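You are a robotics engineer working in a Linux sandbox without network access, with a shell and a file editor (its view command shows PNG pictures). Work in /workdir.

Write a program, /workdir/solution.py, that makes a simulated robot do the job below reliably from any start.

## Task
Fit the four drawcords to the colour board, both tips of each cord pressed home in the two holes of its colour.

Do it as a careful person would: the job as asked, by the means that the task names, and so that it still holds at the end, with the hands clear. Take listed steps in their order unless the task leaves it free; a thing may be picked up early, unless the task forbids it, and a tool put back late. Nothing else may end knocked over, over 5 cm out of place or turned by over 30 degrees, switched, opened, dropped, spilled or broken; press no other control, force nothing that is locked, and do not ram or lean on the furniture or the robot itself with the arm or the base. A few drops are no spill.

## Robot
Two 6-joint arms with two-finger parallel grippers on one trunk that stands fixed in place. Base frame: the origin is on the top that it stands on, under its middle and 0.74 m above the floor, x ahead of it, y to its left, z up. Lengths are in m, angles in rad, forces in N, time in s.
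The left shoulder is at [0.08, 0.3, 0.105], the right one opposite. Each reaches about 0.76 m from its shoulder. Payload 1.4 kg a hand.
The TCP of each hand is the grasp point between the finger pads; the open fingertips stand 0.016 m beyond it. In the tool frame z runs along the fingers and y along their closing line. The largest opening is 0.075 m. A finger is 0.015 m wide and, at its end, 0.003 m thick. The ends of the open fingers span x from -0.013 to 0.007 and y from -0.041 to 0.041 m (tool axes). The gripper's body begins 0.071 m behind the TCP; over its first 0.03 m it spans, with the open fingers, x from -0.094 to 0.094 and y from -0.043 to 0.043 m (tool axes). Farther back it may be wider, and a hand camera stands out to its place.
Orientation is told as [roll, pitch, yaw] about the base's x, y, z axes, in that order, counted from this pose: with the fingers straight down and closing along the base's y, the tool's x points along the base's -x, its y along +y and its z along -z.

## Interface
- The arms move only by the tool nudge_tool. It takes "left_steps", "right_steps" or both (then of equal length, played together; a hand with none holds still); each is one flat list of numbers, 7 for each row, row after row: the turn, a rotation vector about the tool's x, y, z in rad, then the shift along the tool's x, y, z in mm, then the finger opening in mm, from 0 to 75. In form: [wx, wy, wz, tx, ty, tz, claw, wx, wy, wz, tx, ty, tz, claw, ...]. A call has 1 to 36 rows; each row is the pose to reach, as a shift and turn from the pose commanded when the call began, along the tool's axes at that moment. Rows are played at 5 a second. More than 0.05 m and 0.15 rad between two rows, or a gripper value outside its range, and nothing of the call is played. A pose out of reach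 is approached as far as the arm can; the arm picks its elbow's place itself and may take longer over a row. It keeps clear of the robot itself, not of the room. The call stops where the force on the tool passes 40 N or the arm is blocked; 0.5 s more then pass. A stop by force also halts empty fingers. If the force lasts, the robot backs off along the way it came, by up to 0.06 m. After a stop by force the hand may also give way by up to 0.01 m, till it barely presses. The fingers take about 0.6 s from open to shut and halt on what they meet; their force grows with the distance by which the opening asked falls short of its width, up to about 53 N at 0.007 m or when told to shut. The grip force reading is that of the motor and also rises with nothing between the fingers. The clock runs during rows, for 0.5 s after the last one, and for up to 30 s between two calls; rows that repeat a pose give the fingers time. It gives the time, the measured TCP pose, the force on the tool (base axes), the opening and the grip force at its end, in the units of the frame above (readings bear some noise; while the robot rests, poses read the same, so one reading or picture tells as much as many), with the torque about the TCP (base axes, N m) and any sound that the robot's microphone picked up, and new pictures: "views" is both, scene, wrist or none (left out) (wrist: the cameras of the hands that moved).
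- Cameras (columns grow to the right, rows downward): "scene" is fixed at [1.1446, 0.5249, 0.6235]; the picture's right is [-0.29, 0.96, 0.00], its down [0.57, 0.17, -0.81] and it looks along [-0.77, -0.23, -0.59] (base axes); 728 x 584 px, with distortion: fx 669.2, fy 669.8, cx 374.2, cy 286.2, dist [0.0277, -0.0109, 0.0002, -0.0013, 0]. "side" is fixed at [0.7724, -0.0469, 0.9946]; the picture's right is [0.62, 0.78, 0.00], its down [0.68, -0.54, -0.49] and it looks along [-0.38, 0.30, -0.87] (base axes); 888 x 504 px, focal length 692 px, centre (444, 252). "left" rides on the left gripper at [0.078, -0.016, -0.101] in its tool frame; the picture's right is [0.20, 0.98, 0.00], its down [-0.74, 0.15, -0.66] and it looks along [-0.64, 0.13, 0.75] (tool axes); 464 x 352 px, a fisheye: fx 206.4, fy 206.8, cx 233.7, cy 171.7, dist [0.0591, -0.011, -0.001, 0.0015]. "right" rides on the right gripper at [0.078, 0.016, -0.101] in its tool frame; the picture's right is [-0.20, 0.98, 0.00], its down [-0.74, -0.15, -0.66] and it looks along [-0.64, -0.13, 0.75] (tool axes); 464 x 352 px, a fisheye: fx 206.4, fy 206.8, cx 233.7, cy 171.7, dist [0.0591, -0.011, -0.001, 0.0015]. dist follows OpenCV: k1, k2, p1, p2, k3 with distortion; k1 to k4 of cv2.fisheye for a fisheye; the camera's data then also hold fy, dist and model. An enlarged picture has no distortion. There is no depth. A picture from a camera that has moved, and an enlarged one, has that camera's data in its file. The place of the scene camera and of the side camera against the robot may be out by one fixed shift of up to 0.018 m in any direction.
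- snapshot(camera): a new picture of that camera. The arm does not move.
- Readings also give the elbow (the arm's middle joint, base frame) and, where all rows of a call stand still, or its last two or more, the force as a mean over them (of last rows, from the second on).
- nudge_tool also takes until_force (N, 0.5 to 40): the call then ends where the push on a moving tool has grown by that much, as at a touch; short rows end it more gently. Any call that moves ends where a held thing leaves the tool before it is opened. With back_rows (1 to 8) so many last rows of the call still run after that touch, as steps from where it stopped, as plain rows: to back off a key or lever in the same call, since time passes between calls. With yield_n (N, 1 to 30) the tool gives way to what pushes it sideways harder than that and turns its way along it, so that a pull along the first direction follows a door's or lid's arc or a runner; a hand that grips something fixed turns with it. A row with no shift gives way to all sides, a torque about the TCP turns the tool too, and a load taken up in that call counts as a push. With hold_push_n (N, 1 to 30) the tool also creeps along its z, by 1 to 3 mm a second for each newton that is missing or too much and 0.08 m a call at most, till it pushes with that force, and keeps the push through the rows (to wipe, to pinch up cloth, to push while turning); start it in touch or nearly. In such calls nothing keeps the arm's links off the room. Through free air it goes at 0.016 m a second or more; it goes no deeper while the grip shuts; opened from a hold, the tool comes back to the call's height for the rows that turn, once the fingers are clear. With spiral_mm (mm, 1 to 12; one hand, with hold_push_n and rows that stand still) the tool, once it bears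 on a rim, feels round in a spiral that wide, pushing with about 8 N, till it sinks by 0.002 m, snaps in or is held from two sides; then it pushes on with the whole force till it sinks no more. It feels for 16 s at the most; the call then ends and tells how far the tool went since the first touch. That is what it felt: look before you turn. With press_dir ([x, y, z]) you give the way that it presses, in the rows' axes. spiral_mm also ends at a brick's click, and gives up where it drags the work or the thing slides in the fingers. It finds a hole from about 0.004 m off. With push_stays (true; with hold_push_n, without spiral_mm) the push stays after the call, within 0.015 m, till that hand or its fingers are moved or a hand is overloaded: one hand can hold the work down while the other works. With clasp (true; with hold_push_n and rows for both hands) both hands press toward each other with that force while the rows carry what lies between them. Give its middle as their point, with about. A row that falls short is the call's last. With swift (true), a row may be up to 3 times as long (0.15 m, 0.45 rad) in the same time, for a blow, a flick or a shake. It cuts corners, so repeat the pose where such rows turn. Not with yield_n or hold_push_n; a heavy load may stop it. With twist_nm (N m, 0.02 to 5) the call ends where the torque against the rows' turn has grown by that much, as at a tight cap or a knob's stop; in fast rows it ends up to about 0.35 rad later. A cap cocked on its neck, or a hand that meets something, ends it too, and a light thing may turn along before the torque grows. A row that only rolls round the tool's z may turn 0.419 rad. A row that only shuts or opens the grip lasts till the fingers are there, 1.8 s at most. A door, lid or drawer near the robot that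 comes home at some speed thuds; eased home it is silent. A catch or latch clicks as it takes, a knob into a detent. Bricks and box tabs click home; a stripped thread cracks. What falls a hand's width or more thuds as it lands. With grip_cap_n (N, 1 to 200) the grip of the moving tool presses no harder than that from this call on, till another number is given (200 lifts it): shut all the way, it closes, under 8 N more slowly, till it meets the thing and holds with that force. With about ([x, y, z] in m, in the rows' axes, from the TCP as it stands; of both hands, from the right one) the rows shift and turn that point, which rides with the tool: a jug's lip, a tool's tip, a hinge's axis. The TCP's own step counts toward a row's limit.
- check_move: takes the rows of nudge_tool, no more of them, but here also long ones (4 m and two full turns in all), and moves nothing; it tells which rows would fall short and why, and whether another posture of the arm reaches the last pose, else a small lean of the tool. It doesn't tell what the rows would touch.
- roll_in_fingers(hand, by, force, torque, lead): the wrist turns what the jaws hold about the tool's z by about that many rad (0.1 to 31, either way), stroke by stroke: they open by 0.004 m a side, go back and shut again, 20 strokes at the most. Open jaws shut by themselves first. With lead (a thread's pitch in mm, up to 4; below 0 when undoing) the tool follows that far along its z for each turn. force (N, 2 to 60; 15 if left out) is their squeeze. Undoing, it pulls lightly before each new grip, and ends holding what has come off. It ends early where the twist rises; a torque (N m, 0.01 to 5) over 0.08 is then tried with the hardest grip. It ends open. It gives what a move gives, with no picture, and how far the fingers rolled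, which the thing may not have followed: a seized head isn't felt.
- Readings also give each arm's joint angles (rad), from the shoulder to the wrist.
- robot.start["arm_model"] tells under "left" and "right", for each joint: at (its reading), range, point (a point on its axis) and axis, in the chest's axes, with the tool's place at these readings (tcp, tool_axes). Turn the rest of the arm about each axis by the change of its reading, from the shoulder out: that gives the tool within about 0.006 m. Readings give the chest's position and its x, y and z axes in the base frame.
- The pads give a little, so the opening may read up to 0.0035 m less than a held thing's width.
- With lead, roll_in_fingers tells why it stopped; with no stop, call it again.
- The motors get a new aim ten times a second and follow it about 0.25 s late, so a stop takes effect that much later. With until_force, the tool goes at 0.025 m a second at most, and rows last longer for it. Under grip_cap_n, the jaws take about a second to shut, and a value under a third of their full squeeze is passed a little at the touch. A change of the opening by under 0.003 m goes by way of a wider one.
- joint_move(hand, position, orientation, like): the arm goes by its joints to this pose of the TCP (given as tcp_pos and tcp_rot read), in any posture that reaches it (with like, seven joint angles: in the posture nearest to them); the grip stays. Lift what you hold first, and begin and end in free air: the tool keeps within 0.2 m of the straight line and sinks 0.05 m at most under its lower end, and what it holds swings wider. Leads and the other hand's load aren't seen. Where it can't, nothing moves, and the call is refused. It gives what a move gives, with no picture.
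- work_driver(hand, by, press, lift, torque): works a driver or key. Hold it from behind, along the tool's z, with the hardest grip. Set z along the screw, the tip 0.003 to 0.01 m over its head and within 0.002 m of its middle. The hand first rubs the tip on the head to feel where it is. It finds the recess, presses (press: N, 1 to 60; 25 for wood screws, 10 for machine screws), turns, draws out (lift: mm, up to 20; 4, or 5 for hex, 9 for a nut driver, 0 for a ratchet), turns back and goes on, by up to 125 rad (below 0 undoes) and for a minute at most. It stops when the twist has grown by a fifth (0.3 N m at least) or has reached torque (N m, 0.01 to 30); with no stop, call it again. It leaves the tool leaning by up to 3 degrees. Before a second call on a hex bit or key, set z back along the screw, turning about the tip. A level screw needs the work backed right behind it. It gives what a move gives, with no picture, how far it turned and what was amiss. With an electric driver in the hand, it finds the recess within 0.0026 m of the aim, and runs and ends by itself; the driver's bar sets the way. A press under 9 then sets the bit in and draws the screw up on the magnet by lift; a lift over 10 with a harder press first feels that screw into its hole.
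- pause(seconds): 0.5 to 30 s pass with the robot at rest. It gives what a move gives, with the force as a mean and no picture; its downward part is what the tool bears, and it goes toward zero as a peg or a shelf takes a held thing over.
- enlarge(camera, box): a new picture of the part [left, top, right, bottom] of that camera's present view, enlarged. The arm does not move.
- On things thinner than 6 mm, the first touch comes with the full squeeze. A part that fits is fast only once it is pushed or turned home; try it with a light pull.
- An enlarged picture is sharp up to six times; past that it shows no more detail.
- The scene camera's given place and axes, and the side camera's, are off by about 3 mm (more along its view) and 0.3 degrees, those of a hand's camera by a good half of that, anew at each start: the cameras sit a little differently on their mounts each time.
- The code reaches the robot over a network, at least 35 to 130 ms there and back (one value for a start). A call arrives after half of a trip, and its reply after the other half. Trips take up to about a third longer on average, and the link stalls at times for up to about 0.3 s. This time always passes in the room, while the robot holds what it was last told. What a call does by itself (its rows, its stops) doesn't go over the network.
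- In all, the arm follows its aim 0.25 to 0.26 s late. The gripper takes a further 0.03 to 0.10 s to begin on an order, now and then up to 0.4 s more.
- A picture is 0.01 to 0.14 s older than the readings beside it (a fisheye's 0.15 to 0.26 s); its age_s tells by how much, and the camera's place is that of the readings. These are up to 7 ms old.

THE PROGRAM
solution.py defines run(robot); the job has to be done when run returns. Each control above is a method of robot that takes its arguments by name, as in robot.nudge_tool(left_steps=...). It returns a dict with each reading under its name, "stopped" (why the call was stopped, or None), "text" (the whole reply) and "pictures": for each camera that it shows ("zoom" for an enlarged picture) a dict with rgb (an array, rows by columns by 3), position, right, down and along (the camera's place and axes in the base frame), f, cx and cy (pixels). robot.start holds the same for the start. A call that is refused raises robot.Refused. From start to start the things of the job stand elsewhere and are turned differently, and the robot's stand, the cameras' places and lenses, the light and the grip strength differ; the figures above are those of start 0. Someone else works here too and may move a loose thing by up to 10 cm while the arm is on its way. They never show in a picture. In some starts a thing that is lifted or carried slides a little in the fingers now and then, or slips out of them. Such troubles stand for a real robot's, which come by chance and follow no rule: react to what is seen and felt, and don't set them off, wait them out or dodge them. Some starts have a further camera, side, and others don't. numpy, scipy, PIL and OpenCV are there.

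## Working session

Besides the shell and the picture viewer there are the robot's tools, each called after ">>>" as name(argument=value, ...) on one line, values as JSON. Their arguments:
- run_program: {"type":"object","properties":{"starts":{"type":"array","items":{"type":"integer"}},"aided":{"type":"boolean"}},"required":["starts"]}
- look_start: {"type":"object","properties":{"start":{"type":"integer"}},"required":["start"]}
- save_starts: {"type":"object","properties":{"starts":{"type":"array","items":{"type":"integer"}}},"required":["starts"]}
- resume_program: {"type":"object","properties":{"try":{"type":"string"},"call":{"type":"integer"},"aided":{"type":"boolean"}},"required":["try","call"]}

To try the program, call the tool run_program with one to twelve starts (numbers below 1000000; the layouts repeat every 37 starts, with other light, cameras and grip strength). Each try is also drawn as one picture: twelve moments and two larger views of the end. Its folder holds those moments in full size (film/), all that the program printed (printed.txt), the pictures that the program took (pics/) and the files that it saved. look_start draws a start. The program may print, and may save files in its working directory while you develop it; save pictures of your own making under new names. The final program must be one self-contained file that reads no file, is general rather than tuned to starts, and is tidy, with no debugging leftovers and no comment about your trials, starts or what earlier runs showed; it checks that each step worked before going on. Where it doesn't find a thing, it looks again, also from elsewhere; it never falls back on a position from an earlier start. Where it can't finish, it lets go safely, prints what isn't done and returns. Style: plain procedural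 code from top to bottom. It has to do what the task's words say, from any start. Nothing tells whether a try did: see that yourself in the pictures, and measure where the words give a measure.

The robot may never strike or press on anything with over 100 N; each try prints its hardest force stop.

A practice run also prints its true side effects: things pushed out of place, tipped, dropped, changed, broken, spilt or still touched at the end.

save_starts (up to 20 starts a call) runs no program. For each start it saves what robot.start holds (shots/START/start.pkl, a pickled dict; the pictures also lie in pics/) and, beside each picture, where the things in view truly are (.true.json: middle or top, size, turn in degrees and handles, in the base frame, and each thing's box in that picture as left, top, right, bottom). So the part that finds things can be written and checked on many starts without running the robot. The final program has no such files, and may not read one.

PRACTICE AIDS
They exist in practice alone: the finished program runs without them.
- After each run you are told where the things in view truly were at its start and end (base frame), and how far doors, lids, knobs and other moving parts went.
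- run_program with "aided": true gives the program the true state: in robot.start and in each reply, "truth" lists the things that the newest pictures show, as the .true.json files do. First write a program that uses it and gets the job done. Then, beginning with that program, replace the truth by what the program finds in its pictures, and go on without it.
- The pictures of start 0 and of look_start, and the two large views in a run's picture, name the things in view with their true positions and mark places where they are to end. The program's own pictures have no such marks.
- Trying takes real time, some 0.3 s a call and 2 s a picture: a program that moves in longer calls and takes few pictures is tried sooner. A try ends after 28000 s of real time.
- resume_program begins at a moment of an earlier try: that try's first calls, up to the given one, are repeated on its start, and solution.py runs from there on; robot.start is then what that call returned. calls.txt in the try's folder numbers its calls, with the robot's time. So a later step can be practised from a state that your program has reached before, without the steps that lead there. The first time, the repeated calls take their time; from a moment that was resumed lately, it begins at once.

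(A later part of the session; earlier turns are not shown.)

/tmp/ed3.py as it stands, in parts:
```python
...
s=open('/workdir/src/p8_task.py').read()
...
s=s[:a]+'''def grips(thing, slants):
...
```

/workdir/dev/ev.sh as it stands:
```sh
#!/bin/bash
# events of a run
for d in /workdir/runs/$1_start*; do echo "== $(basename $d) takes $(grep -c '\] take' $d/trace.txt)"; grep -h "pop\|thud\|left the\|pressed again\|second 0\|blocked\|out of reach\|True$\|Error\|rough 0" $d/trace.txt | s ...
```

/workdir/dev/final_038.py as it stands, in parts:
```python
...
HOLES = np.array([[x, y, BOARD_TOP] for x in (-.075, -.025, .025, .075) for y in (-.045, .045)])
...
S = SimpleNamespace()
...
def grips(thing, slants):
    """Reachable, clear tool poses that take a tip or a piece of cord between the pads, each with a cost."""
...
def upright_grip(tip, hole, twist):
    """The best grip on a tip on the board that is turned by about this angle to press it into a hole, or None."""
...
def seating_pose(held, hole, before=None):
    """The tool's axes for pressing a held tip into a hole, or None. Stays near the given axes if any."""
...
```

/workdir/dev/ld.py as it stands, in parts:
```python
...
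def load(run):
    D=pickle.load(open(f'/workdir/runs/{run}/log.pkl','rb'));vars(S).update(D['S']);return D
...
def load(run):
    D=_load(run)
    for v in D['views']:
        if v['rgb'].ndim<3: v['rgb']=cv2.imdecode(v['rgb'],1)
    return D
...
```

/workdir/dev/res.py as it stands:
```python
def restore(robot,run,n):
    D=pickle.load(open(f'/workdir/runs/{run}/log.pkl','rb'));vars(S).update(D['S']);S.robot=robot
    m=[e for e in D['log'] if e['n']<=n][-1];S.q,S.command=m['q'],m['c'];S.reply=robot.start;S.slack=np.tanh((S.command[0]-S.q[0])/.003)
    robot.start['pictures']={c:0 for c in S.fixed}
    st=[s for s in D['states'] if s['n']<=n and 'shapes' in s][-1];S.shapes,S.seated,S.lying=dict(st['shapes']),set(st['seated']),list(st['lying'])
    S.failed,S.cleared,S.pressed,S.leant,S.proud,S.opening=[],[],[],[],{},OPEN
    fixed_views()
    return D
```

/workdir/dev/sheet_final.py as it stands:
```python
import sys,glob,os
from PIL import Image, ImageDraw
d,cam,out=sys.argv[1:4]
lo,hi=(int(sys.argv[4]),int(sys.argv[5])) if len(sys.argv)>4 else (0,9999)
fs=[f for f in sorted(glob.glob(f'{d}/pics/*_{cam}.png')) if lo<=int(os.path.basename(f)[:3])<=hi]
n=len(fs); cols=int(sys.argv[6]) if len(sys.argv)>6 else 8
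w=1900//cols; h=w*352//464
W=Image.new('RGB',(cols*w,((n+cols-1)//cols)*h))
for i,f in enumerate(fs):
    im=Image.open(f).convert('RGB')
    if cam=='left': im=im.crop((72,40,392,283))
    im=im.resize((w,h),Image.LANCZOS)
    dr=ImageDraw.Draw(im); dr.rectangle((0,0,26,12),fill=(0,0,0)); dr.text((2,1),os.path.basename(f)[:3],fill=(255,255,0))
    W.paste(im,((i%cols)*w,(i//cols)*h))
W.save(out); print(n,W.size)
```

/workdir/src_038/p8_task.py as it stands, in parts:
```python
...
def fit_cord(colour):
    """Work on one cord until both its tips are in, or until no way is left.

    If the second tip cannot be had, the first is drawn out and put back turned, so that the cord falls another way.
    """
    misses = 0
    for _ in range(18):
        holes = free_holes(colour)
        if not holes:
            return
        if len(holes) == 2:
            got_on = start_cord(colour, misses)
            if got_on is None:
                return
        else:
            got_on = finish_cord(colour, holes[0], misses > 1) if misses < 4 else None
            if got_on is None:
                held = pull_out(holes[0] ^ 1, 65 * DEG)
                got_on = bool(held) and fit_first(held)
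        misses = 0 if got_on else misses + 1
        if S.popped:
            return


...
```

View /workdir/viz/end040.png

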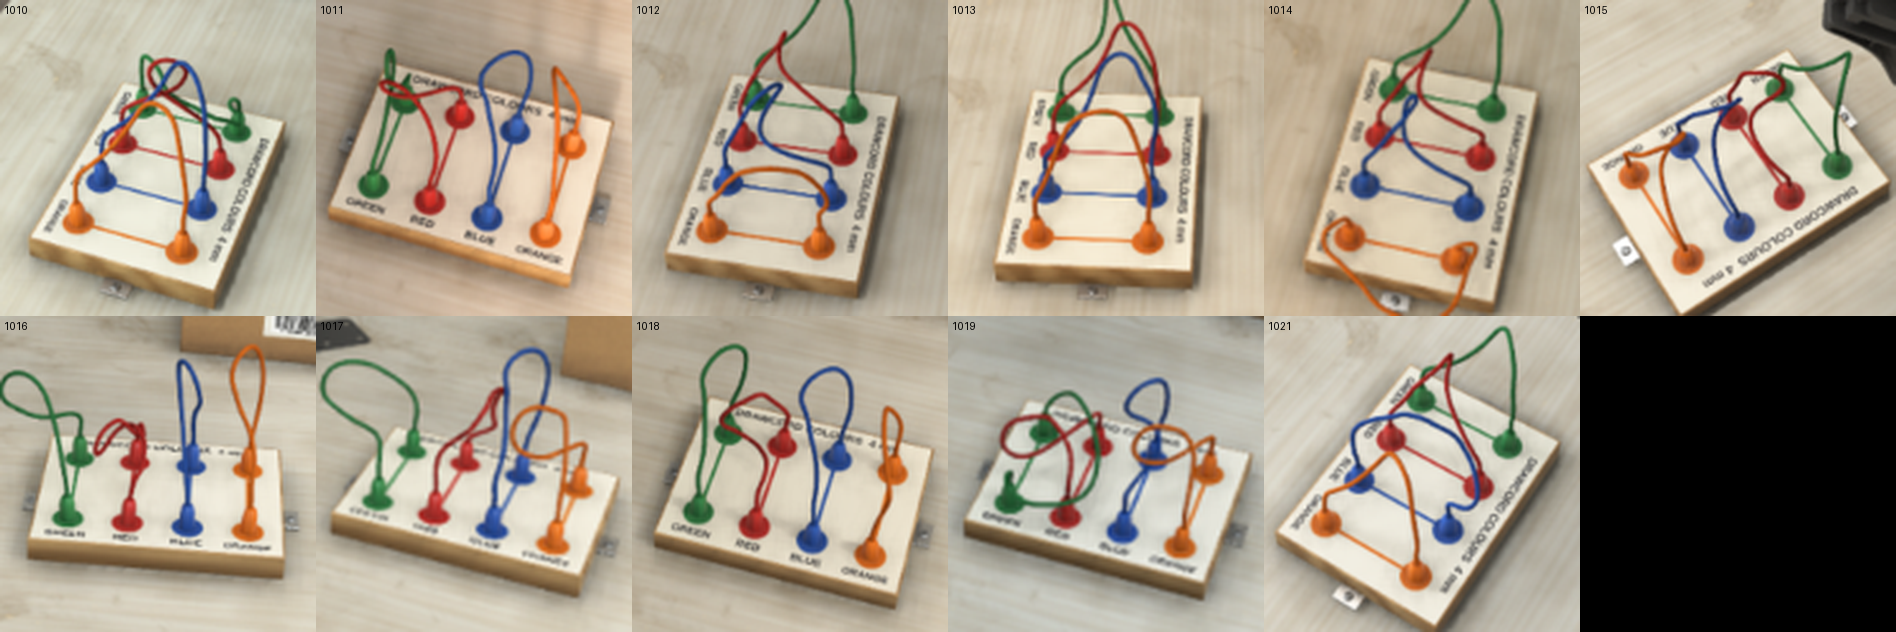

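View /workdir/viz/s1021.png

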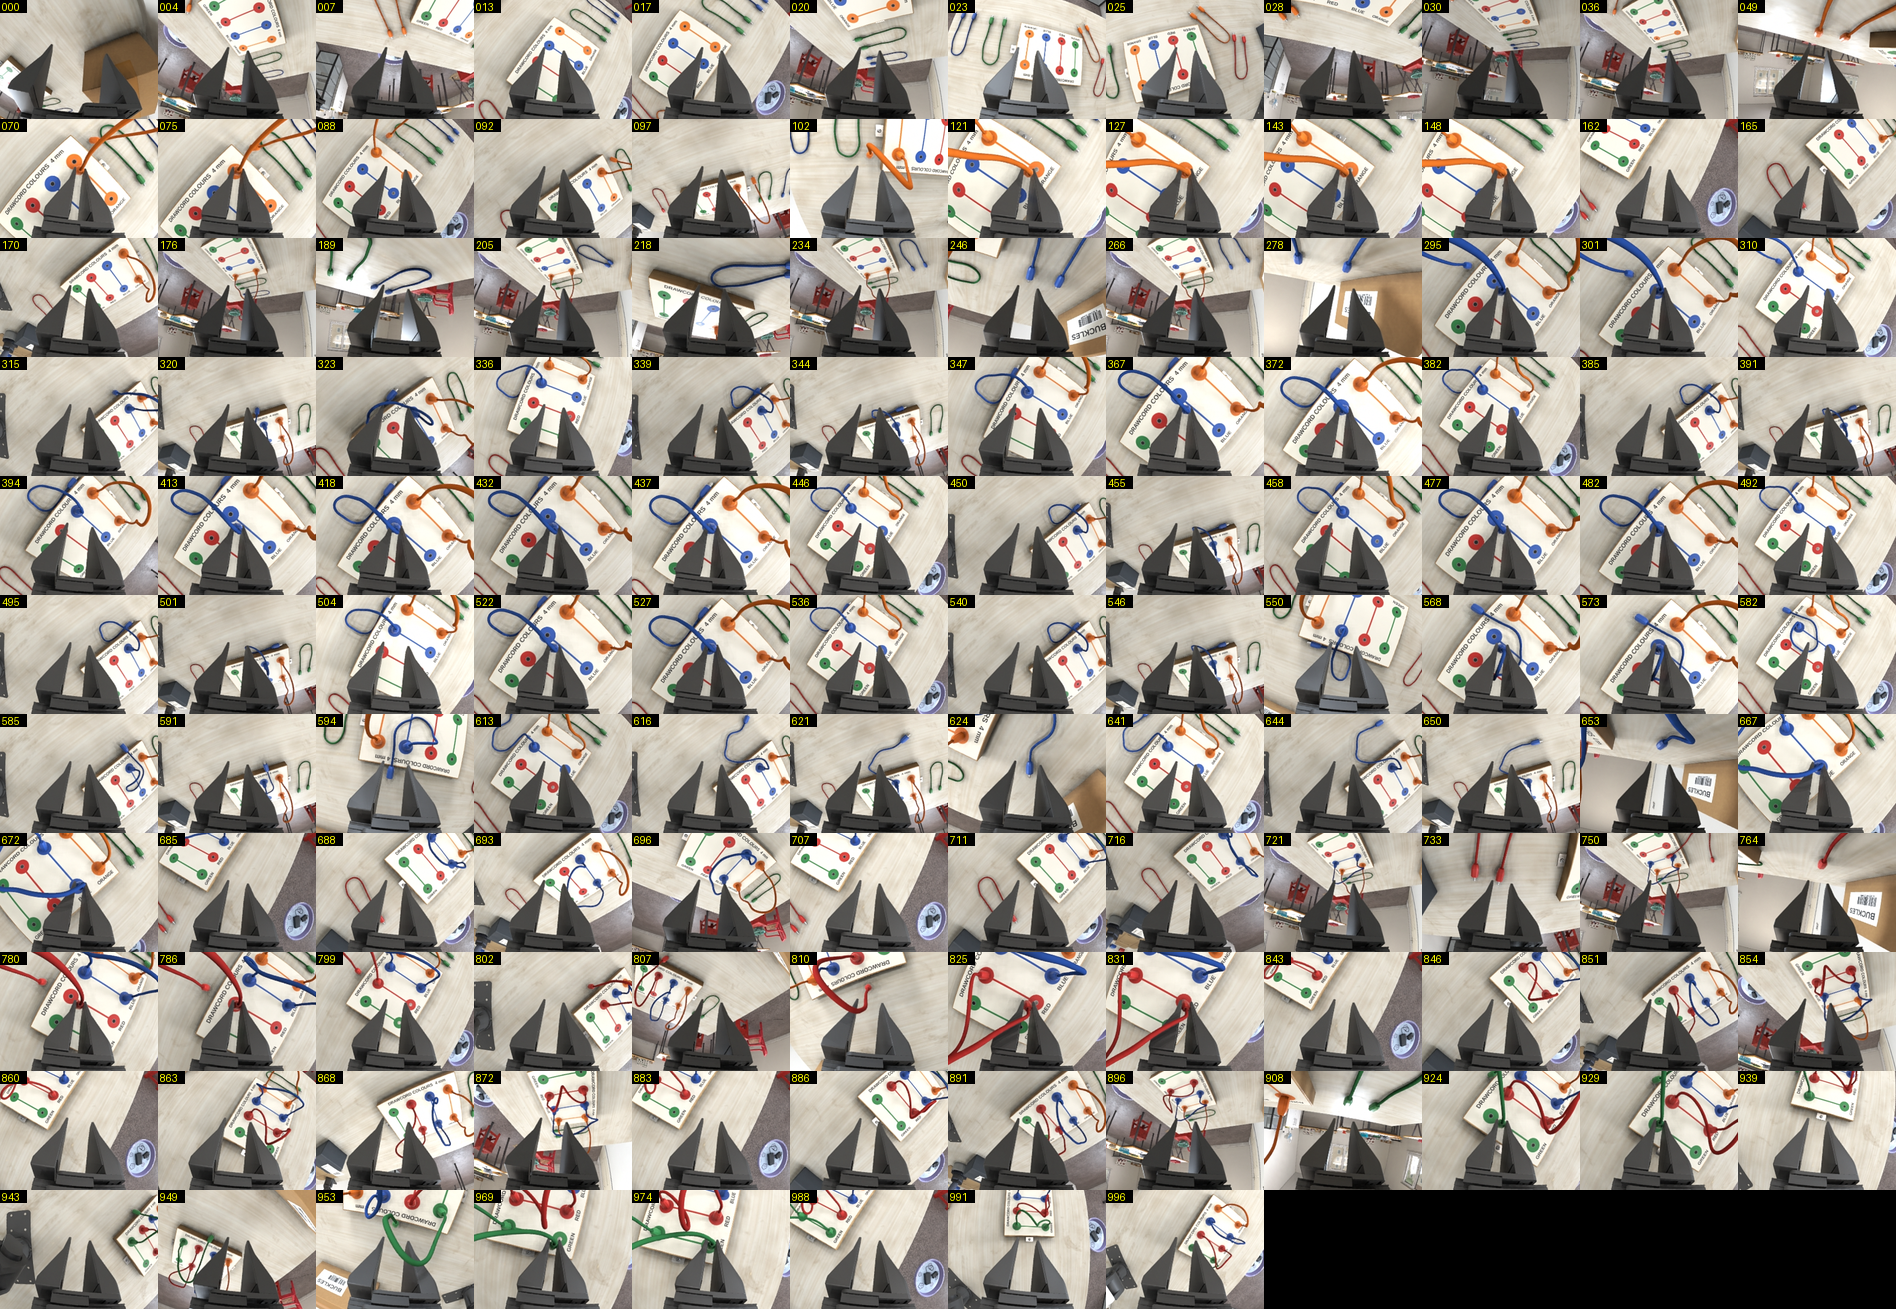

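View /workdir/viz/s1010.png

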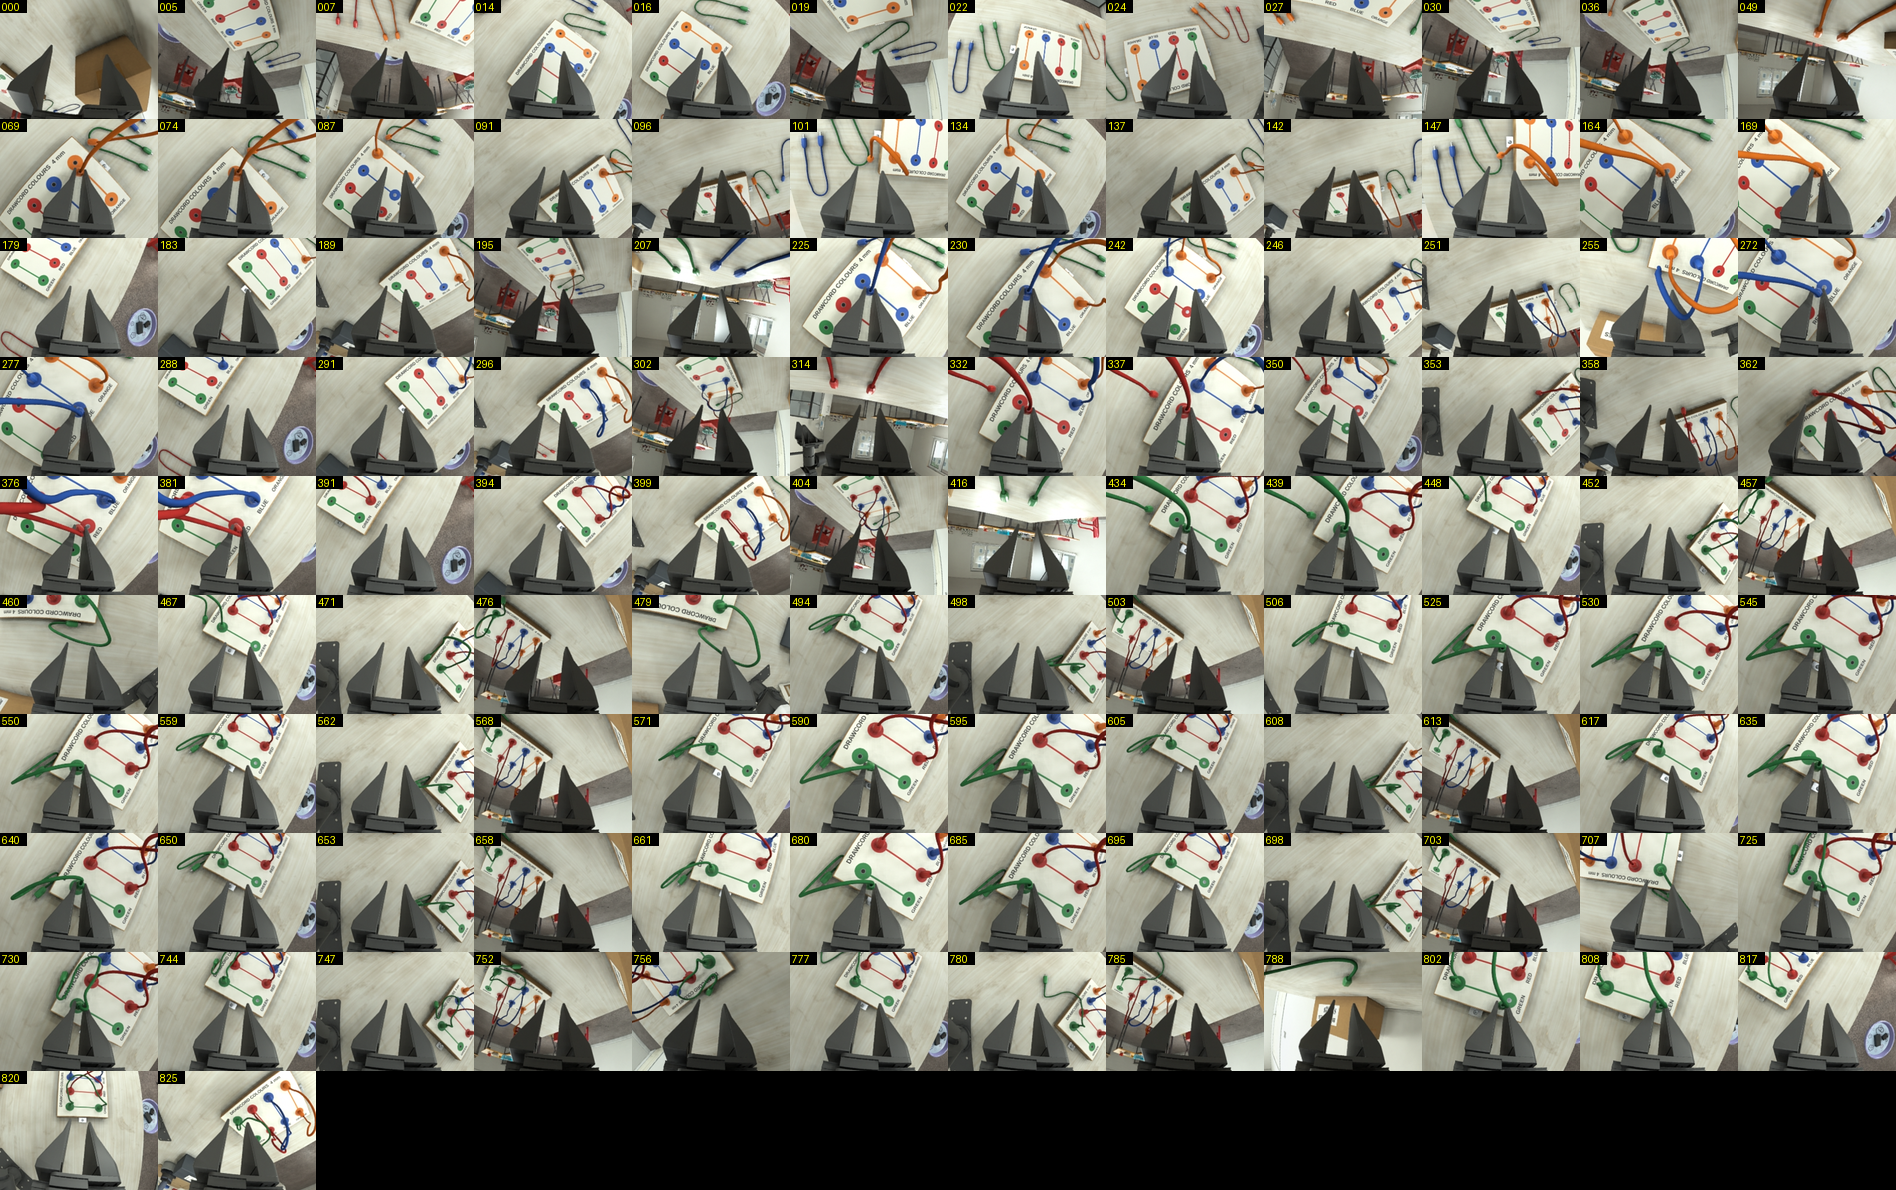

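```bash
cd /workdir; sed -n '1090,1151p;1186,1217p;1396,1413p;1533,1545p;1592,1656p;1733,1749p' solution.py
```

```text
def grip_place(thing, R):
    """The TCP that puts the pads on the back of a tip's straight part, or on a cord, the fingertips just off the ground."""
    along = np.interp(abs(slant_of(thing.axis @ R)), np.array([34, 39, 55, 70]) * DEG, [-.006, -.0085, -.0085, -.003])
    p = thing.centre + (thing.radius == TIP_RADIUS) * along[..., None] * thing.axis - R @ PAD
    return p + UP * np.clip(.0005 - fingertip_gap(thing, p, R), 0, .012)[..., None]


def grips(thing, slants):
    """Reachable, clear tool poses that take a tip or a piece of cord between the pads, each with a cost."""
    standing, limp = stands(thing), thing.radius == CORD_RADIUS
    most_skew = 22 if standing else 62 if limp and thing.colour not in S.shapes else 11
    opening, way = WIDE if standing or limp else OPEN, .06 if standing else .035
    turns, lean, tilt = combinations(np.arange(0, 360, 10) * DEG, np.arange(-50, 51, 5) * DEG, np.arange(-30, 31, 10) * DEG)
    R = turn(UP, np.arctan2(thing.axis[1], thing.axis[0]) + turns) @ turn([1, 0, 0], tilt) @ turn([0, 1, 0], -lean) @ np.diag([-1., 1, -1])
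    slant, skew = slant_of(thing.axis @ R), np.arcsin(np.minimum(abs(R[:, :, 1] @ thing.axis), 1))
    p = grip_place(thing, R)
    back = unit(UP * (not standing) - R[:, :, 2] * (standing or limp))
    room = np.minimum(spare(motor_angles(p, R)), spare(motor_angles(p + way * back, R)))
    cost = (3 if standing else .5 if limp else 6) * skew ** 2 + (.5 if standing else 3) * tilt ** 2 + np.maximum(.2 - room, 0)
    keep = (slant > slants[0]) & (slant < slants[1]) & (skew < most_skew * DEG) & (room > .01)
    p, R, back, slant, cost = p[keep], R[keep], back[keep], slant[keep], cost[keep]
    if not keep.any():
        return []
    for distance in np.linspace(0, way, 4):
        rigid, soft = clearances(p + distance * back, R, opening)
        cost += np.where(rigid > .0015, 20 * np.maximum(.005 - rigid, 0) + 15 * np.maximum(.01 - soft, 0), np.inf)
    ends = p[:, None] + np.stack(combinations([-.005, .007], [-opening / 2 - .003, opening / 2 + .003], [.016]), 1) @ R.transpose(0, 2, 1)
    edge = (abs(ends[..., :2]) - BOARD_HALF).max(2) + np.maximum(ends[..., 2] - BOARD_TOP, 0)
    cost += 50 * np.maximum(.008 - edge.min(1), 0) * (surface(thing.centre) == 0)
    own = S.lying[thing.colour]
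    aside = np.linalg.norm(np.cross(own - thing.centre, thing.axis), axis=1) > 2 * thing.radius + .008
    for clutter, across in ((own[aside | limp], [-1, 1]), (other_cords(thing.colour), np.linspace(-1, 1, 7))):
        jaws = np.stack(combinations([-.002, .006], np.multiply(across, opening / 2 + .002), [.014]), 1)
        gap = cKDTree(clutter).query(p[:, None] + jaws @ R.transpose(0, 2, 1))[0].min(1)
        cost += 100 * np.maximum(.005 - gap, 0)
    for place, axes in S.failed:
        cost += .3 * (np.linalg.norm(p - place, axis=1) < .015) * (np.linalg.norm(rotvec(R @ axes.T), axis=1) < .25)
    return [SimpleNamespace(thing=thing, p=p[i], R=R[i], back=back[i], way=way, opening=opening, slant=slant[i], cost=cost[i])
            for i in np.nonzero(np.isfinite(cost))[0]]


def seating_grip(tips):
    """The best grip from which one of these tips can go straight into a hole, or None."""
    options = [grip for tip in tips for grip in grips(tip, (14 * DEG, 43 * DEG))]
    for grip in options:
        grip.cost += 4 * (grip.slant - 32 * DEG) ** 2
    return min((grip for grip in options if grip.cost < 1.5), key=lambda grip: grip.cost, default=None)


def upright_grip(tip, hole, twist):
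    """The best grip on a tip on the board that is turned by about this angle to press it into a hole, or None."""
    axis = np.array([-np.sin(32 * DEG), 0, np.cos(32 * DEG)])
    pose = seating_pose(SimpleNamespace(centre=PAD + .006 * axis, axis=axis), hole)
    if not pose:
        return None
    R = turn(UP, -twist) @ pose.R
    options = [grip for grip in grips(tip, (10 * DEG, 46 * DEG)) if grip.R[:, 1] @ R[:, 1] > np.cos(55 * DEG + twist / 2)]
    for grip in options:
        grip.cost += 3 * (grip.slant - 30 * DEG) ** 2 + (.3 + twist) * np.linalg.norm(rotvec(grip.R @ R.T))
    return min(options, key=lambda grip: grip.cost, default=None)


def take(grip):
    """Go to a grip, look once more, and close the fingers. Gives what is held, or None."""
    R, S.opening = grip.R, grip.opening
    arrived = travel(motor_angles(grip.p + grip.way * grip.back, R))
    thing = arrived and look_again(grip.thing)
    if not thing:
        return None
    p = grip_place(thing, R)
    low = fingertip_gap(thing, p, R) < .002
    # Beside the board the fingers come down wide of its edge and close in at the end.
    beside = (p - np.clip(p, [*-BOARD_HALF, -9], [*BOARD_HALF, 9])) * (surface(thing.centre) == 0)
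    wide = unit(beside) * .006 * (np.linalg.norm(beside) < .028 and grip.opening == WIDE)
    if np.linalg.norm(creep(p + wide + .02 * grip.back, R)) > .0025:
        creep(p + wide + .015 * grip.back, R)
    if wide.any():
        straight(p + wide, R, .25, 0)
    straight(p - UP * .004 * low, R, .12 if low else .25)
    if (hand()[0] - p) @ grip.back > .005:
        straight(p + grip.way * grip.back, R, rest=0)
        return None
    if thing.radius == CORD_RADIUS:
        set_fingers(.0065)
    width = set_fingers(0 if thing.radius == TIP_RADIUS else PINCH)
    if abs(width - (.011 if thing.radius == TIP_RADIUS else .003)) > .0024:
        let_go(grip.back)
        return None
    tcp, R = hand()
    if low:
        tcp[2] = p[2]
    return in_hand(thing, tcp, R, width)


def seating_pose(held, hole, before=None):
    """The tool's axes for pressing a held tip into a hole, or None. Stays near the given axes if any."""
    slant = slant_of(held.axis)
    azimuths, slack = combinations(np.arange(-180, 180, 5) * DEG, np.array([0, 1.5, 3, 5]) * DEG)
    R = leaning(azimuths, np.sign(slant) * slack - slant)
    p = HOLES[hole] - UP * (PIN_END - SHOULDER) - R @ pin_of(held)
    room = np.minimum(spare(motor_angles(p, R)), spare(motor_angles(p + UP * .06, R)) + .03)
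    rigid, soft = clearances(p, R, OPEN, hole // 2)
    cost = 100 * np.maximum(.004 - rigid, 0) + 10 * np.maximum(.015 - soft, 0) + 2 * slack + 20 * slack ** 2 + np.maximum(.25 - room, 0)
    cost += .3 * R[:, 0, 1] ** 2
    if before is not None:
        turned = np.linalg.norm(rotvec(R @ before.T), axis=1)
        cost += .2 * turned
    cost[(room < .03) | (rigid < -.003) | (R[:, 0, 2] < 0)] = np.inf
    i = cost.argmin()
    return SimpleNamespace(R=R[i], cost=cost[i]) if cost[i] < 100 else None


def fit_first(held):
    """Seat the tip by which a cord is held in its inner hole, with the other left lying in its lane."""
    hole = 2 * held.colour + 1
    pose = seating_pose(held, hole)
    if not (pose and draw_in(held, hole, pose.R) and seat(held, hole, pose.R)):
        put_down(held)
        return False
    let_go()
    S.lying[held.colour] = np.zeros((0, 3))
    guess_shape(held.colour)
    return True


def moving_grip(tip):
    """The best grip by which a cord's second tip can be laid in its lane, or None."""
    options = []
    for thing in (tip, neck(tip)):
        for slants in ((40 * DEG, 130 * DEG), (-125 * DEG, -55 * DEG)):
            options += sorted(grips(thing, slants), key=lambda grip: grip.cost)[:15]
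    for grip in options:
        pose = resting_pose(in_hand(grip.thing, grip.p, grip.R))
        grip.cost += .3 * (grip.thing is not tip) + (pose.cost if pose else np.inf)
    return min((grip for grip in options if grip.cost < 2), key=lambda grip: grip.cost, default=None)


def fit_second(held, hole):
    """Seat a cord's second tip; if that fails, it is laid back in its lane."""
    pose = seating_pose(held, hole)
    if pose:
        swing_to(held, over_hole(held, hole, pose.R), pose.R)
    if not (pose and seat(held, hole, pose.R)):
        lay_in_lane(held)
        return False
    let_go()
    guess_shape(held.colour)
    return True


def take_seated(hole, rise=0., twist=0.):
    """Grip a tip that stands in a hole; it counts as loose from then on. Gives what is held, or None."""
    colour, centre = hole // 2, HOLES[hole] + UP * (SHOULDER + rise)
    S.seated.remove(hole)
    S.shapes[colour] = S.shapes[colour][np.linalg.norm(S.shapes[colour] - centre, axis=1) > .028]
    grip = upright_grip(SimpleNamespace(colour=colour, radius=TIP_RADIUS, centre=centre, axis=-UP), hole, twist)
    if not grip:
        return None
    held = take(grip)
    S.failed.append((grip.p, grip.R))
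    return held


def pull_out(hole, twist=0.):
    """Draw a seated tip out of the board, gripped so that it goes back turned by an angle. Gives what is held, or None."""
    held = take_seated(hole, twist=twist)
    if held:
        p, R = hand()
        straight(p + UP * .04, R, .25)
        if still_held(held):
            S.popped = False
            if hole ^ 1 not in S.seated:
                del S.shapes[held.colour]
            return held
        let_go()
    S.seated.add(hole)
    return None


def seat_anew(hole):
    """Draw out a tip that will not go home, and put it straight back."""
    held = pull_out(hole)
    pose = held and seating_pose(held, hole, hand()[1])
    if pose:
        seat(held, hole, pose.R)
    if held:
        let_go()
        guess_shape(held.colour)


def finish_cord(colour, hole, shift):
    """Seat a cord's second tip, or else lay it where it is easier to grip.

    Tells whether it got on; None if there is no way to.
    """
    tip = find_second_tip(colour)
    if clear_holes(colour):
        return True
    grip = tip and seating_grip([tip])
    other = tip and (shift or not grip) and moving_grip(tip)
    if not (other or grip):
        return None
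    held = take(other or grip)
    S.failed.append(((other or grip).p, (other or grip).R))
    return bool(held) and (lay_in_lane(held) if other else fit_second(held, hole))
```

```bash
cd /workdir; cat > /tmp/tw.py <<'E'
import sys,pickle,glob,numpy as np
sys.path.insert(0,'/workdir')
import importlib.util
spec=importlib.util.spec_from_file_location('sol','/workdir/dev/final_038.py'); s=importlib.util.module_from_spec(spec); spec.loader.exec_module(s)
from types import SimpleNamespace as NS
L=pickle.load(open('/workdir/runs/038_start190/log.pkl','rb'))
print(list(L['S'])); print([ (st['n'], sorted(st.get('seated',[]))) for st in L['states']]); print(list(L['states'][0]))
for k,v in L['S'].items(): setattr(s.S,k,v)
D=s.DEG
for st in L['states']:
    if len(st['seated'])%2==0: continue
    for k,v in st.items():
        if k!='n': setattr(s.S,k,v.copy() if hasattr(v,'copy') else v)
    hole=[h for h in st['seated'] if h^1 not in st['seated']][0]
    colour=hole//2; centre=s.HOLES[hole]+s.UP*s.SHOULDER
    s.S.seated=set(st['seated'])-{hole}; s.S.failed=[]
    s.S.shapes[colour]=s.S.shapes[colour][np.linalg.norm(s.S.shapes[colour]-centre,axis=1)>.028]
    tip=NS(colour=colour,radius=s.TIP_RADIUS,centre=centre,axis=-s.UP)
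    axis=np.array([-np.sin(32*D),0,np.cos(32*D)])
    pose=s.seating_pose(NS(centre=s.PAD+.006*axis,axis=axis),hole)
    az=lambda R: np.degrees(np.arctan2(*( (R[:,1]@np.array([[0,1.],[1,0],[0,0]])))))
    rel=lambda R:(az(R)-az(pose.R)+180)%360-180
    G=s.grips(tip,(10*D,46*D))
    tab={}
    for g in G:
        b=int(round(rel(g.R)/20)*20); tab[b]=min(tab.get(b,9),g.cost+3*(g.slant-30*D)**2)
    seq=[]
    for i in range(6):
        g=s.upright_grip(tip,hole,65*D); seq.append(int(rel(g.R))); s.S.failed.append((g.p,g.R))
    print(st['n'],hole,'picked',seq,'avail',{k:round(float(v),2) for k,v in sorted(tab.items())})
E
python /tmp/tw.py 2>&1 | tail -20 | cut -c1-600
```

```text
['opening', 'adrift', 'snapped', 'popped', 'calibration', 'sights', 'fixed', 'seated', 'proud', 'lag', 'error', 'lying', 'shapes', 'failed', 'cleared', 'pressed', 'leant', 'at', 'range', 'axis', 'point', 'tcp', 'tool', 'q', 'command', 'slack', 'mount', 'board', 'step', 'open_table', 'heights', 'cur', 'trail']
[(30, []), (56, []), (102, [7]), (143, [6, 7]), (164, [6, 7]), (171, [6, 7]), (198, [6, 7]), (246, [5, 6, 7]), (287, [4, 5, 6, 7]), (308, [4, 5, 6, 7]), (315, [4, 5, 6, 7]), (359, [3, 4, 5, 6, 7]), (398, [2, 3, 4, 5, 6, 7]), (405, [2, 3, 4, 5, 6, 7]), (449, [1, 2, 3, 4, 5, 6, 7]), (486, [0, 1, 2, 3, 4, 5, 6, 7])]
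['n', 'lying', 'seated', 'q']
102 7 picked [-5, -5, 5, 5, -5, 15] avail {-180: 1.06, -160: 0.88, -140: 0.85, -120: 0.86, -20: 0.78, 0: 0.0, 20: 0.0, 40: 0.11, 60: 0.38, 80: 0.9, 160: 1.32, 180: 1.18}
246 5 picked [-9, 0, -9, -9, 0, 0] avail {-180: 1.21, -160: 0.56, -140: 0.69, -120: 1.13, -100: 1.25, 0: 0.1, 20: 0.02, 40: 0.12, 60: 0.22, 80: 0.49, 160: 1.38}
359 3 picked [-110, -10, -110, -120, -99, 0] avail {-180: 1.6, -160: 0.54, -140: 0.3, -120: 0.21, -100: 0.64, 0: 0.0, 20: 0.0, 40: 0.0, 60: 0.6, 80: 1.0, 100: 1.75, 160: 1.72}
449 1 picked [-25, -15, -115, -15, -25, -15] avail {-180: 1.49, -160: 0.39, -140: 0.2, -120: 0.14, -20: 0.06, 0: 0.0, 20: 0.0, 40: 0.11, 60: 0.48, 80: 1.02, 100: 1.66, 140: 1.71, 160: 1.59, 180: 1.62}
```

```bash
cd /workdir; grep -n "65 \* DEG" src/*.py; sed -i 's/pull_out(holes\[0\] ^ 1, 65 \* DEG)/pull_out(holes[0] ^ 1, 120 * DEG)/' src/p8*.py; diff -r src src_038; sed -i 's/hole,65\*D/hole,120*D/' /tmp/tw.py; for s in 190 172 200; do sed "s/038_start190/038_start$s/" /tmp/tw.py > /tmp/tw2.py; python /tmp/tw2.py 2>&1 | grep picked | sed 's/avail.*//'; done; cat dev/build.sh; cat dev/e17.py | head -40; sed -n '/^def fit_cord/,/^def rise_of/p' src/p8*.py
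```

```text
src/p8_task.py:911:                held = pull_out(holes[0] ^ 1, 65 * DEG)
diff -r src/p8_task.py src_038/p8_task.py
911c911
<                 held = pull_out(holes[0] ^ 1, 120 * DEG)
---
>                 held = pull_out(holes[0] ^ 1, 65 * DEG)
102 7 picked [-115, -115, -125, -125, -135, -115] 
246 5 picked [-120, -139, -120, -150, -139, -109] 
359 3 picked [-120, -120, -110, -120, -129, -110] 
449 1 picked [-115, -115, -125, -134, -115, -125] 
111 7 picked [-120, -120, -120, -139, -130, -130] 
141 7 picked [-120, -130, -120, -139, -130, -130] 
183 7 picked [-130, -120, -120, -130, -120, -120] 
305 5 picked [-125, -125, -125, -115, -115, -125] 
462 3 picked [-120, -120, -110, -120, -110, -129] 
559 1 picked [-120, -120, -120, -110, -129, -120] 
114 7 picked [-125, -125, -115, -135, -115, -125] 
247 5 picked [-120, -120, -120, -109, -130, -139] 
348 3 picked [-120, -120, -140, -120, -150, -140] 
449 1 picked [-115, -115, -134, -125, -115, -134] 
#!/bin/bash
# build.sh side|noside|mix shots [extra file]
cd /workdir
case $1 in side) W="True";; noside) W="False";; *) W="int(robot.start['pictures']['scene']['rgb'].sum())%2==0";; esac
{ cat src/p[1-8]*.py; echo "SHOOT=$2"; echo "def WITH_SIDE(robot): return $W"; cat dev/log.py; [ -n "$3" ] && cat $3; } > solution.py
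python3 -m pyflakes solution.py 2>/dev/null | grep -v redefinition | head
exec(open('/workdir/dev/res.py').read())
CAP=330
def _run(robot):
    t=robot.start['time_s']
    for run,n in (('034_start172',532),('034_start172',504),('034_start181',457),('034_start181',429),('034_start182',492),('034_start182',464)):
        c=[l.split() for l in open(f'/workdir/runs/{run}/calls.txt')];c=[float(x[1]) for x in c if x and x[0]==str(n)][0]
        if abs(c-t)<1.5: break
    else: raise SystemExit(f'no match {t}')
    print(run,n);restore(robot,run,n);S.popped=False
    fit_all();print(S.seated,S.proud)
def fit_cord(colour):
    """Work on one cord until both its tips are in, or until no way is left.

    If the second tip cannot be had, the first is drawn out and put back turned, so that the cord falls another way.
    """
    misses = 0
    for _ in range(18):
        holes = free_holes(colour)
        if not holes:
            return
        if len(holes) == 2:
            got_on = start_cord(colour, misses)
            if got_on is None:
                return
        else:
            got_on = finish_cord(colour, holes[0], misses > 1) if misses < 4 else None
            if got_on is None:
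                held = pull_out(holes[0] ^ 1, 120 * DEG)
                got_on = bool(held) and fit_first(held)
        misses = 0 if got_on else misses + 1
        if S.popped:
            return


def rise_of(hole, views):
```

```bash
cd /workdir; cat > dev/e18.py <<'E'
CAP=1400
_fc=finish_cord
_forced=set()
def finish_cord(colour, hole, shift):
    if colour not in _forced:
        _forced.add(colour); print('FORCED fallback', colour, flush=True)
        return None
    return _fc(colour, hole, shift)
E
echo "CAP=1400" > dev/e19.py; bash dev/build.sh mix 1 dev/e19.py; wc -l solution.py
```

```text
1966 solution.py
```

>>> run_program(starts=[1010,1021], aided=true)

```text
start 1010: the program ran to its end; ended at 669 s after 419 calls; force stops 0; side effects: none; picture: runs/041_start1010/film.png
truly, at the start (base frame, m): green drawcord middle [0.542, 0.471, 0.003]; green cord tip middle [0.611, 0.424, 0.006], turned 69.0 degrees; green cord tip middle [0.626, 0.463, 0.006], turned 69.0 degrees; red drawcord middle [0.286, 0.108, 0.003]; red cord tip middle [0.325, 0.032, 0.006], turned 42.0 degrees; red cord tip middle [0.363, 0.072, 0.006], turned 50.0 degrees; blue drawcord middle [0.546, 0.585, 0.003]; blue cord tip middle [0.594, 0.516, 0.006], turned 49.0 degrees; blue cord tip middle [0.621, 0.547, 0.006], turned 49.0 degrees; orange drawcord middle [0.373, 0.165, 0.003]; orange cord tip middle [0.447, 0.125, 0.006], turned 76.0 degrees; orange cord tip middle [0.456, 0.162, 0.006], turned 73.0 degrees; stock carton middle [0.272, 0.675, 0.06], turned 41.0 degrees; mailer right front ear middle [0.107, -0.21, 0.002], turned to -0.0 degrees (shut 90.0, open 0.0); mailer right inner wall middle [0.098, -0.1, 0.002], turned to 0.0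 degrees (shut 90.0, open 0.0); mailer right wall top middle [0.076, -0.122, 0.002], turned to 0.0 degrees (shut 90.0, open 0.0)
truly, at the end (base frame, m): green drawcord middle [0.37, 0.269, 0.095]; green cord tip middle [0.415, 0.256, 0.029], turned 84.0 degrees; green cord tip middle [0.352, 0.32, 0.029], turned -25.0 degrees; red drawcord middle [0.42, 0.329, 0.099]; red cord tip middle [0.451, 0.292, 0.029], turned -37.0 degrees; red cord tip middle [0.388, 0.355, 0.029], turned -24.0 degrees; blue drawcord middle [0.44, 0.362, 0.103]; blue cord tip middle [0.423, 0.391, 0.029], turned -15.0 degrees; blue cord tip middle [0.487, 0.327, 0.029], turned 117.0 degrees; orange drawcord middle [0.474, 0.395, 0.103]; orange cord tip middle [0.458, 0.426, 0.029], turned -10.0 degrees; orange cord tip middle [0.522, 0.363, 0.029], turned 125.0 degrees; mailer right front ear middle [0.107, -0.21, 0.002], turned to -0.0 degrees (shut 90.0, open 0.0); label middle [0.168, 0.023, 0.075], turned 45.0 degrees; label feeder middle [0.141, 0.05, 0.038], turned 45.0 degrees; mailer right inner wall middle [0.098, -0.1, 0.002], turned to 0.0 degrees (shut 90.0, open 0.0)
truly, parts that move: mailer right front ear turns from 90 (shut) to 0 (open) degrees: -0 at the start, -0 to -0 on the way, -0 at the end; mailer right inner wall turns from 90 (shut) to 0 (open) degrees: 0 at the start, 0 to 0 on the way, 0 at the end; mailer right wall top turns from 90 (shut) to 0 (open) degrees: 0 at the start, 0 to 0 on the way, 0 at the end; mailer front wall turns from 90 (shut) to 0 (open) degrees: 0 at the start, 0 to 0 on the way, 0 at the end
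Done: all four cords are fitted.
calls 419 pictures 169 cpu 69 no side [0, 1, 2, 3, 4, 5, 6, 7]

start 1021: the program ran to its end; ended at 978 s after 700 calls; force stops 0; side effects: none; picture: runs/041_start1021/film.png
truly, at the start (base frame, m): green drawcord middle [0.56, 0.466, 0.003]; green cord tip middle [0.603, 0.394, 0.006], turned 45.0 degrees; green cord tip middle [0.633, 0.423, 0.006], turned 45.0 degrees; red drawcord middle [0.241, 0.23, 0.003]; red cord tip middle [0.26, 0.148, 0.006], turned 28.0 degrees; red cord tip middle [0.297, 0.168, 0.006], turned 28.0 degrees; blue drawcord middle [0.644, 0.534, 0.003]; blue cord tip middle [0.683, 0.46, 0.006], turned 42.0 degrees; blue cord tip middle [0.714, 0.488, 0.006], turned 42.0 degrees; orange drawcord middle [0.363, 0.179, 0.003]; orange cord tip middle [0.438, 0.141, 0.006], turned 78.0 degrees; orange cord tip middle [0.447, 0.182, 0.006], turned 78.0 degrees; stock carton middle [0.272, 0.675, 0.06], turned 41.0 degrees; mailer right front ear middle [0.107, -0.21, 0.002], turned to -0.0 degrees (shut 90.0, open 0.0); mailer right inner wall middle [0.098, -0.1, 0.002], turned to 0.0 degrees (shut 90.0, open 0.0); mailer right wall top middle [0.076, -0.122, 0.002], turned to 0.0 degrees (shut 90.0, open 0.0)
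truly, at the end (base frame, m): green drawcord middle [0.376, 0.295, 0.105]; green cord tip middle [0.352, 0.32, 0.03], turned -20.0 degrees; green cord tip middle [0.416, 0.256, 0.029], turned 99.0 degrees; red drawcord middle [0.408, 0.327, 0.104]; red cord tip middle [0.387, 0.355, 0.029], turned -25.0 degrees; red cord tip middle [0.451, 0.291, 0.029], turned 109.0 degrees; blue drawcord middle [0.444, 0.353, 0.107]; blue cord tip middle [0.423, 0.39, 0.029], turned -20.0 degrees; blue cord tip middle [0.486, 0.327, 0.03], turned -98.0 degrees; orange drawcord middle [0.474, 0.395, 0.103]; orange cord tip middle [0.458, 0.426, 0.029], turned -10.0 degrees; orange cord tip middle [0.522, 0.363, 0.029], turned 116.0 degrees; mailer right front ear middle [0.107, -0.21, 0.002], turned to -0.0 degrees (shut 90.0, open 0.0); label middle [0.168, 0.023, 0.075], turned 45.0 degrees; label feeder middle [0.141, 0.05, 0.038], turned 45.0 degrees; mailer right inner wall middle [0.098, -0.1, 0.002], turned to 0.0 degrees (shut 90.0, open 0.0)
truly, parts that move: mailer right front ear turns from 90 (shut) to 0 (open) degrees: -0 at the start, -0 to -0 on the way, -0 at the end; mailer right inner wall turns from 90 (shut) to 0 (open) degrees: 0 at the start, 0 to 0 on the way, 0 at the end; mailer right wall top turns from 90 (shut) to 0 (open) degrees: 0 at the start, 0 to 0 on the way, 0 at the end; mailer front wall turns from 90 (shut) to 0 (open) degrees: 0 at the start, 0 to 0 on the way, 0 at the end
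Done: all four cords are fitted.
calls 700 pictures 277 cpu 108 side [0, 1, 2, 3, 4, 5, 6, 7]
```

```bash
cd /workdir; bash dev/ev.sh 041; grep -n "\] take\|pull\|pop\|thud\|second" runs/041_start1021/trace.txt | cut -c1-130 | head -50; python dev/sheet_final.py runs/041_start1021 left viz/s1021b.png 280 520 8; bash dev/build.sh mix 1 dev/e18.py
```

```text
== 041_start1010 takes 8
== 041_start1021 takes 11
6:[40 41s] take 0.006 slant 40 cost 0.14 [ 0.41 -0.65 -0.64] [-148.7, -128.6, 14.7]
18:[85 107s] second 1 o[129, 49, 15] az93 tilt19 p[0.88 0.89 0.88 0.82 0.83] b0.02 e[-1, -2, -1]/19 
19:[85 107s] take 0.006 slant 39 cost 0.36 [ 0.02 -0.34 -0.94] [129.1, 50.8, 32.4]
40:[144 187s] take 0.002 slant -130 cost 0.3 [ 0.58 -0.27 -0.77] [287.1, 47.3, 15.9]
46:[172 232s] take 0.006 slant 38 cost 0.19 [ 0.77 -0.02 -0.64] [72.4, 148.6, 14.7]
63:[237 316s] second 1 b[78, 94, 13] az98 tilt38 p[0.82 0.87 0.86 0.79 0.81] b0.04 e[-1, -3, -1]/37 
64:[237 316s] take 0.006 slant 32 cost 0.29 [ 0.    0.09 -1.  ] [78.1, 90.7, 28.3]
108:[398 539s] second 1 b[49, -34, 33] az-69 tilt57 p[0.   0.   0.55 0.74 0.69] b0.07 e[-1, -1, 1]/58 
109:[398 539s] take 0.006 slant 41 cost 0.38 [ 0.47 -0.16 -0.87] [41.0, -26.4, 46.3]
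140:[479 634s] take 0.006 slant 91 cost 0.0 [ 0.  0. -1.] [-260.3, -8.8, 16.3]
148:[510 676s] take 0.006 slant 38 cost 0.14 [ 0.77  0.03 -0.64] [88.6, 164.6, 14.7]
160:[554 747s] second 1 r[52, 94, 14] az80 tilt37 p[0.61 0.91 0.79 0.81 0.81] b0.01 e[-1, -2, 0]/36 
161:[554 747s] take 0.006 slant 37 cost 0.48 [ 0.  0. -1.] [51.5, 91.1, 30.1]
184:[613 826s] take 0.006 slant 42 cost 0.11 [-0.01 -0.77 -0.64] [154.7, -63.3, 14.7]
196:[657 895s] second 1 g[-15, 94, 14] az89 tilt36 p[0.54 0.87 0.77 0.79 0.77] b0.05 e[-1, -2, 0]/35 
197:[657 895s] take 0.006 slant 31 cost 0.53 [-0.17  0.09 -0.98] [-12.8, 90.8, 28.7]
18 (1896, 537)
```

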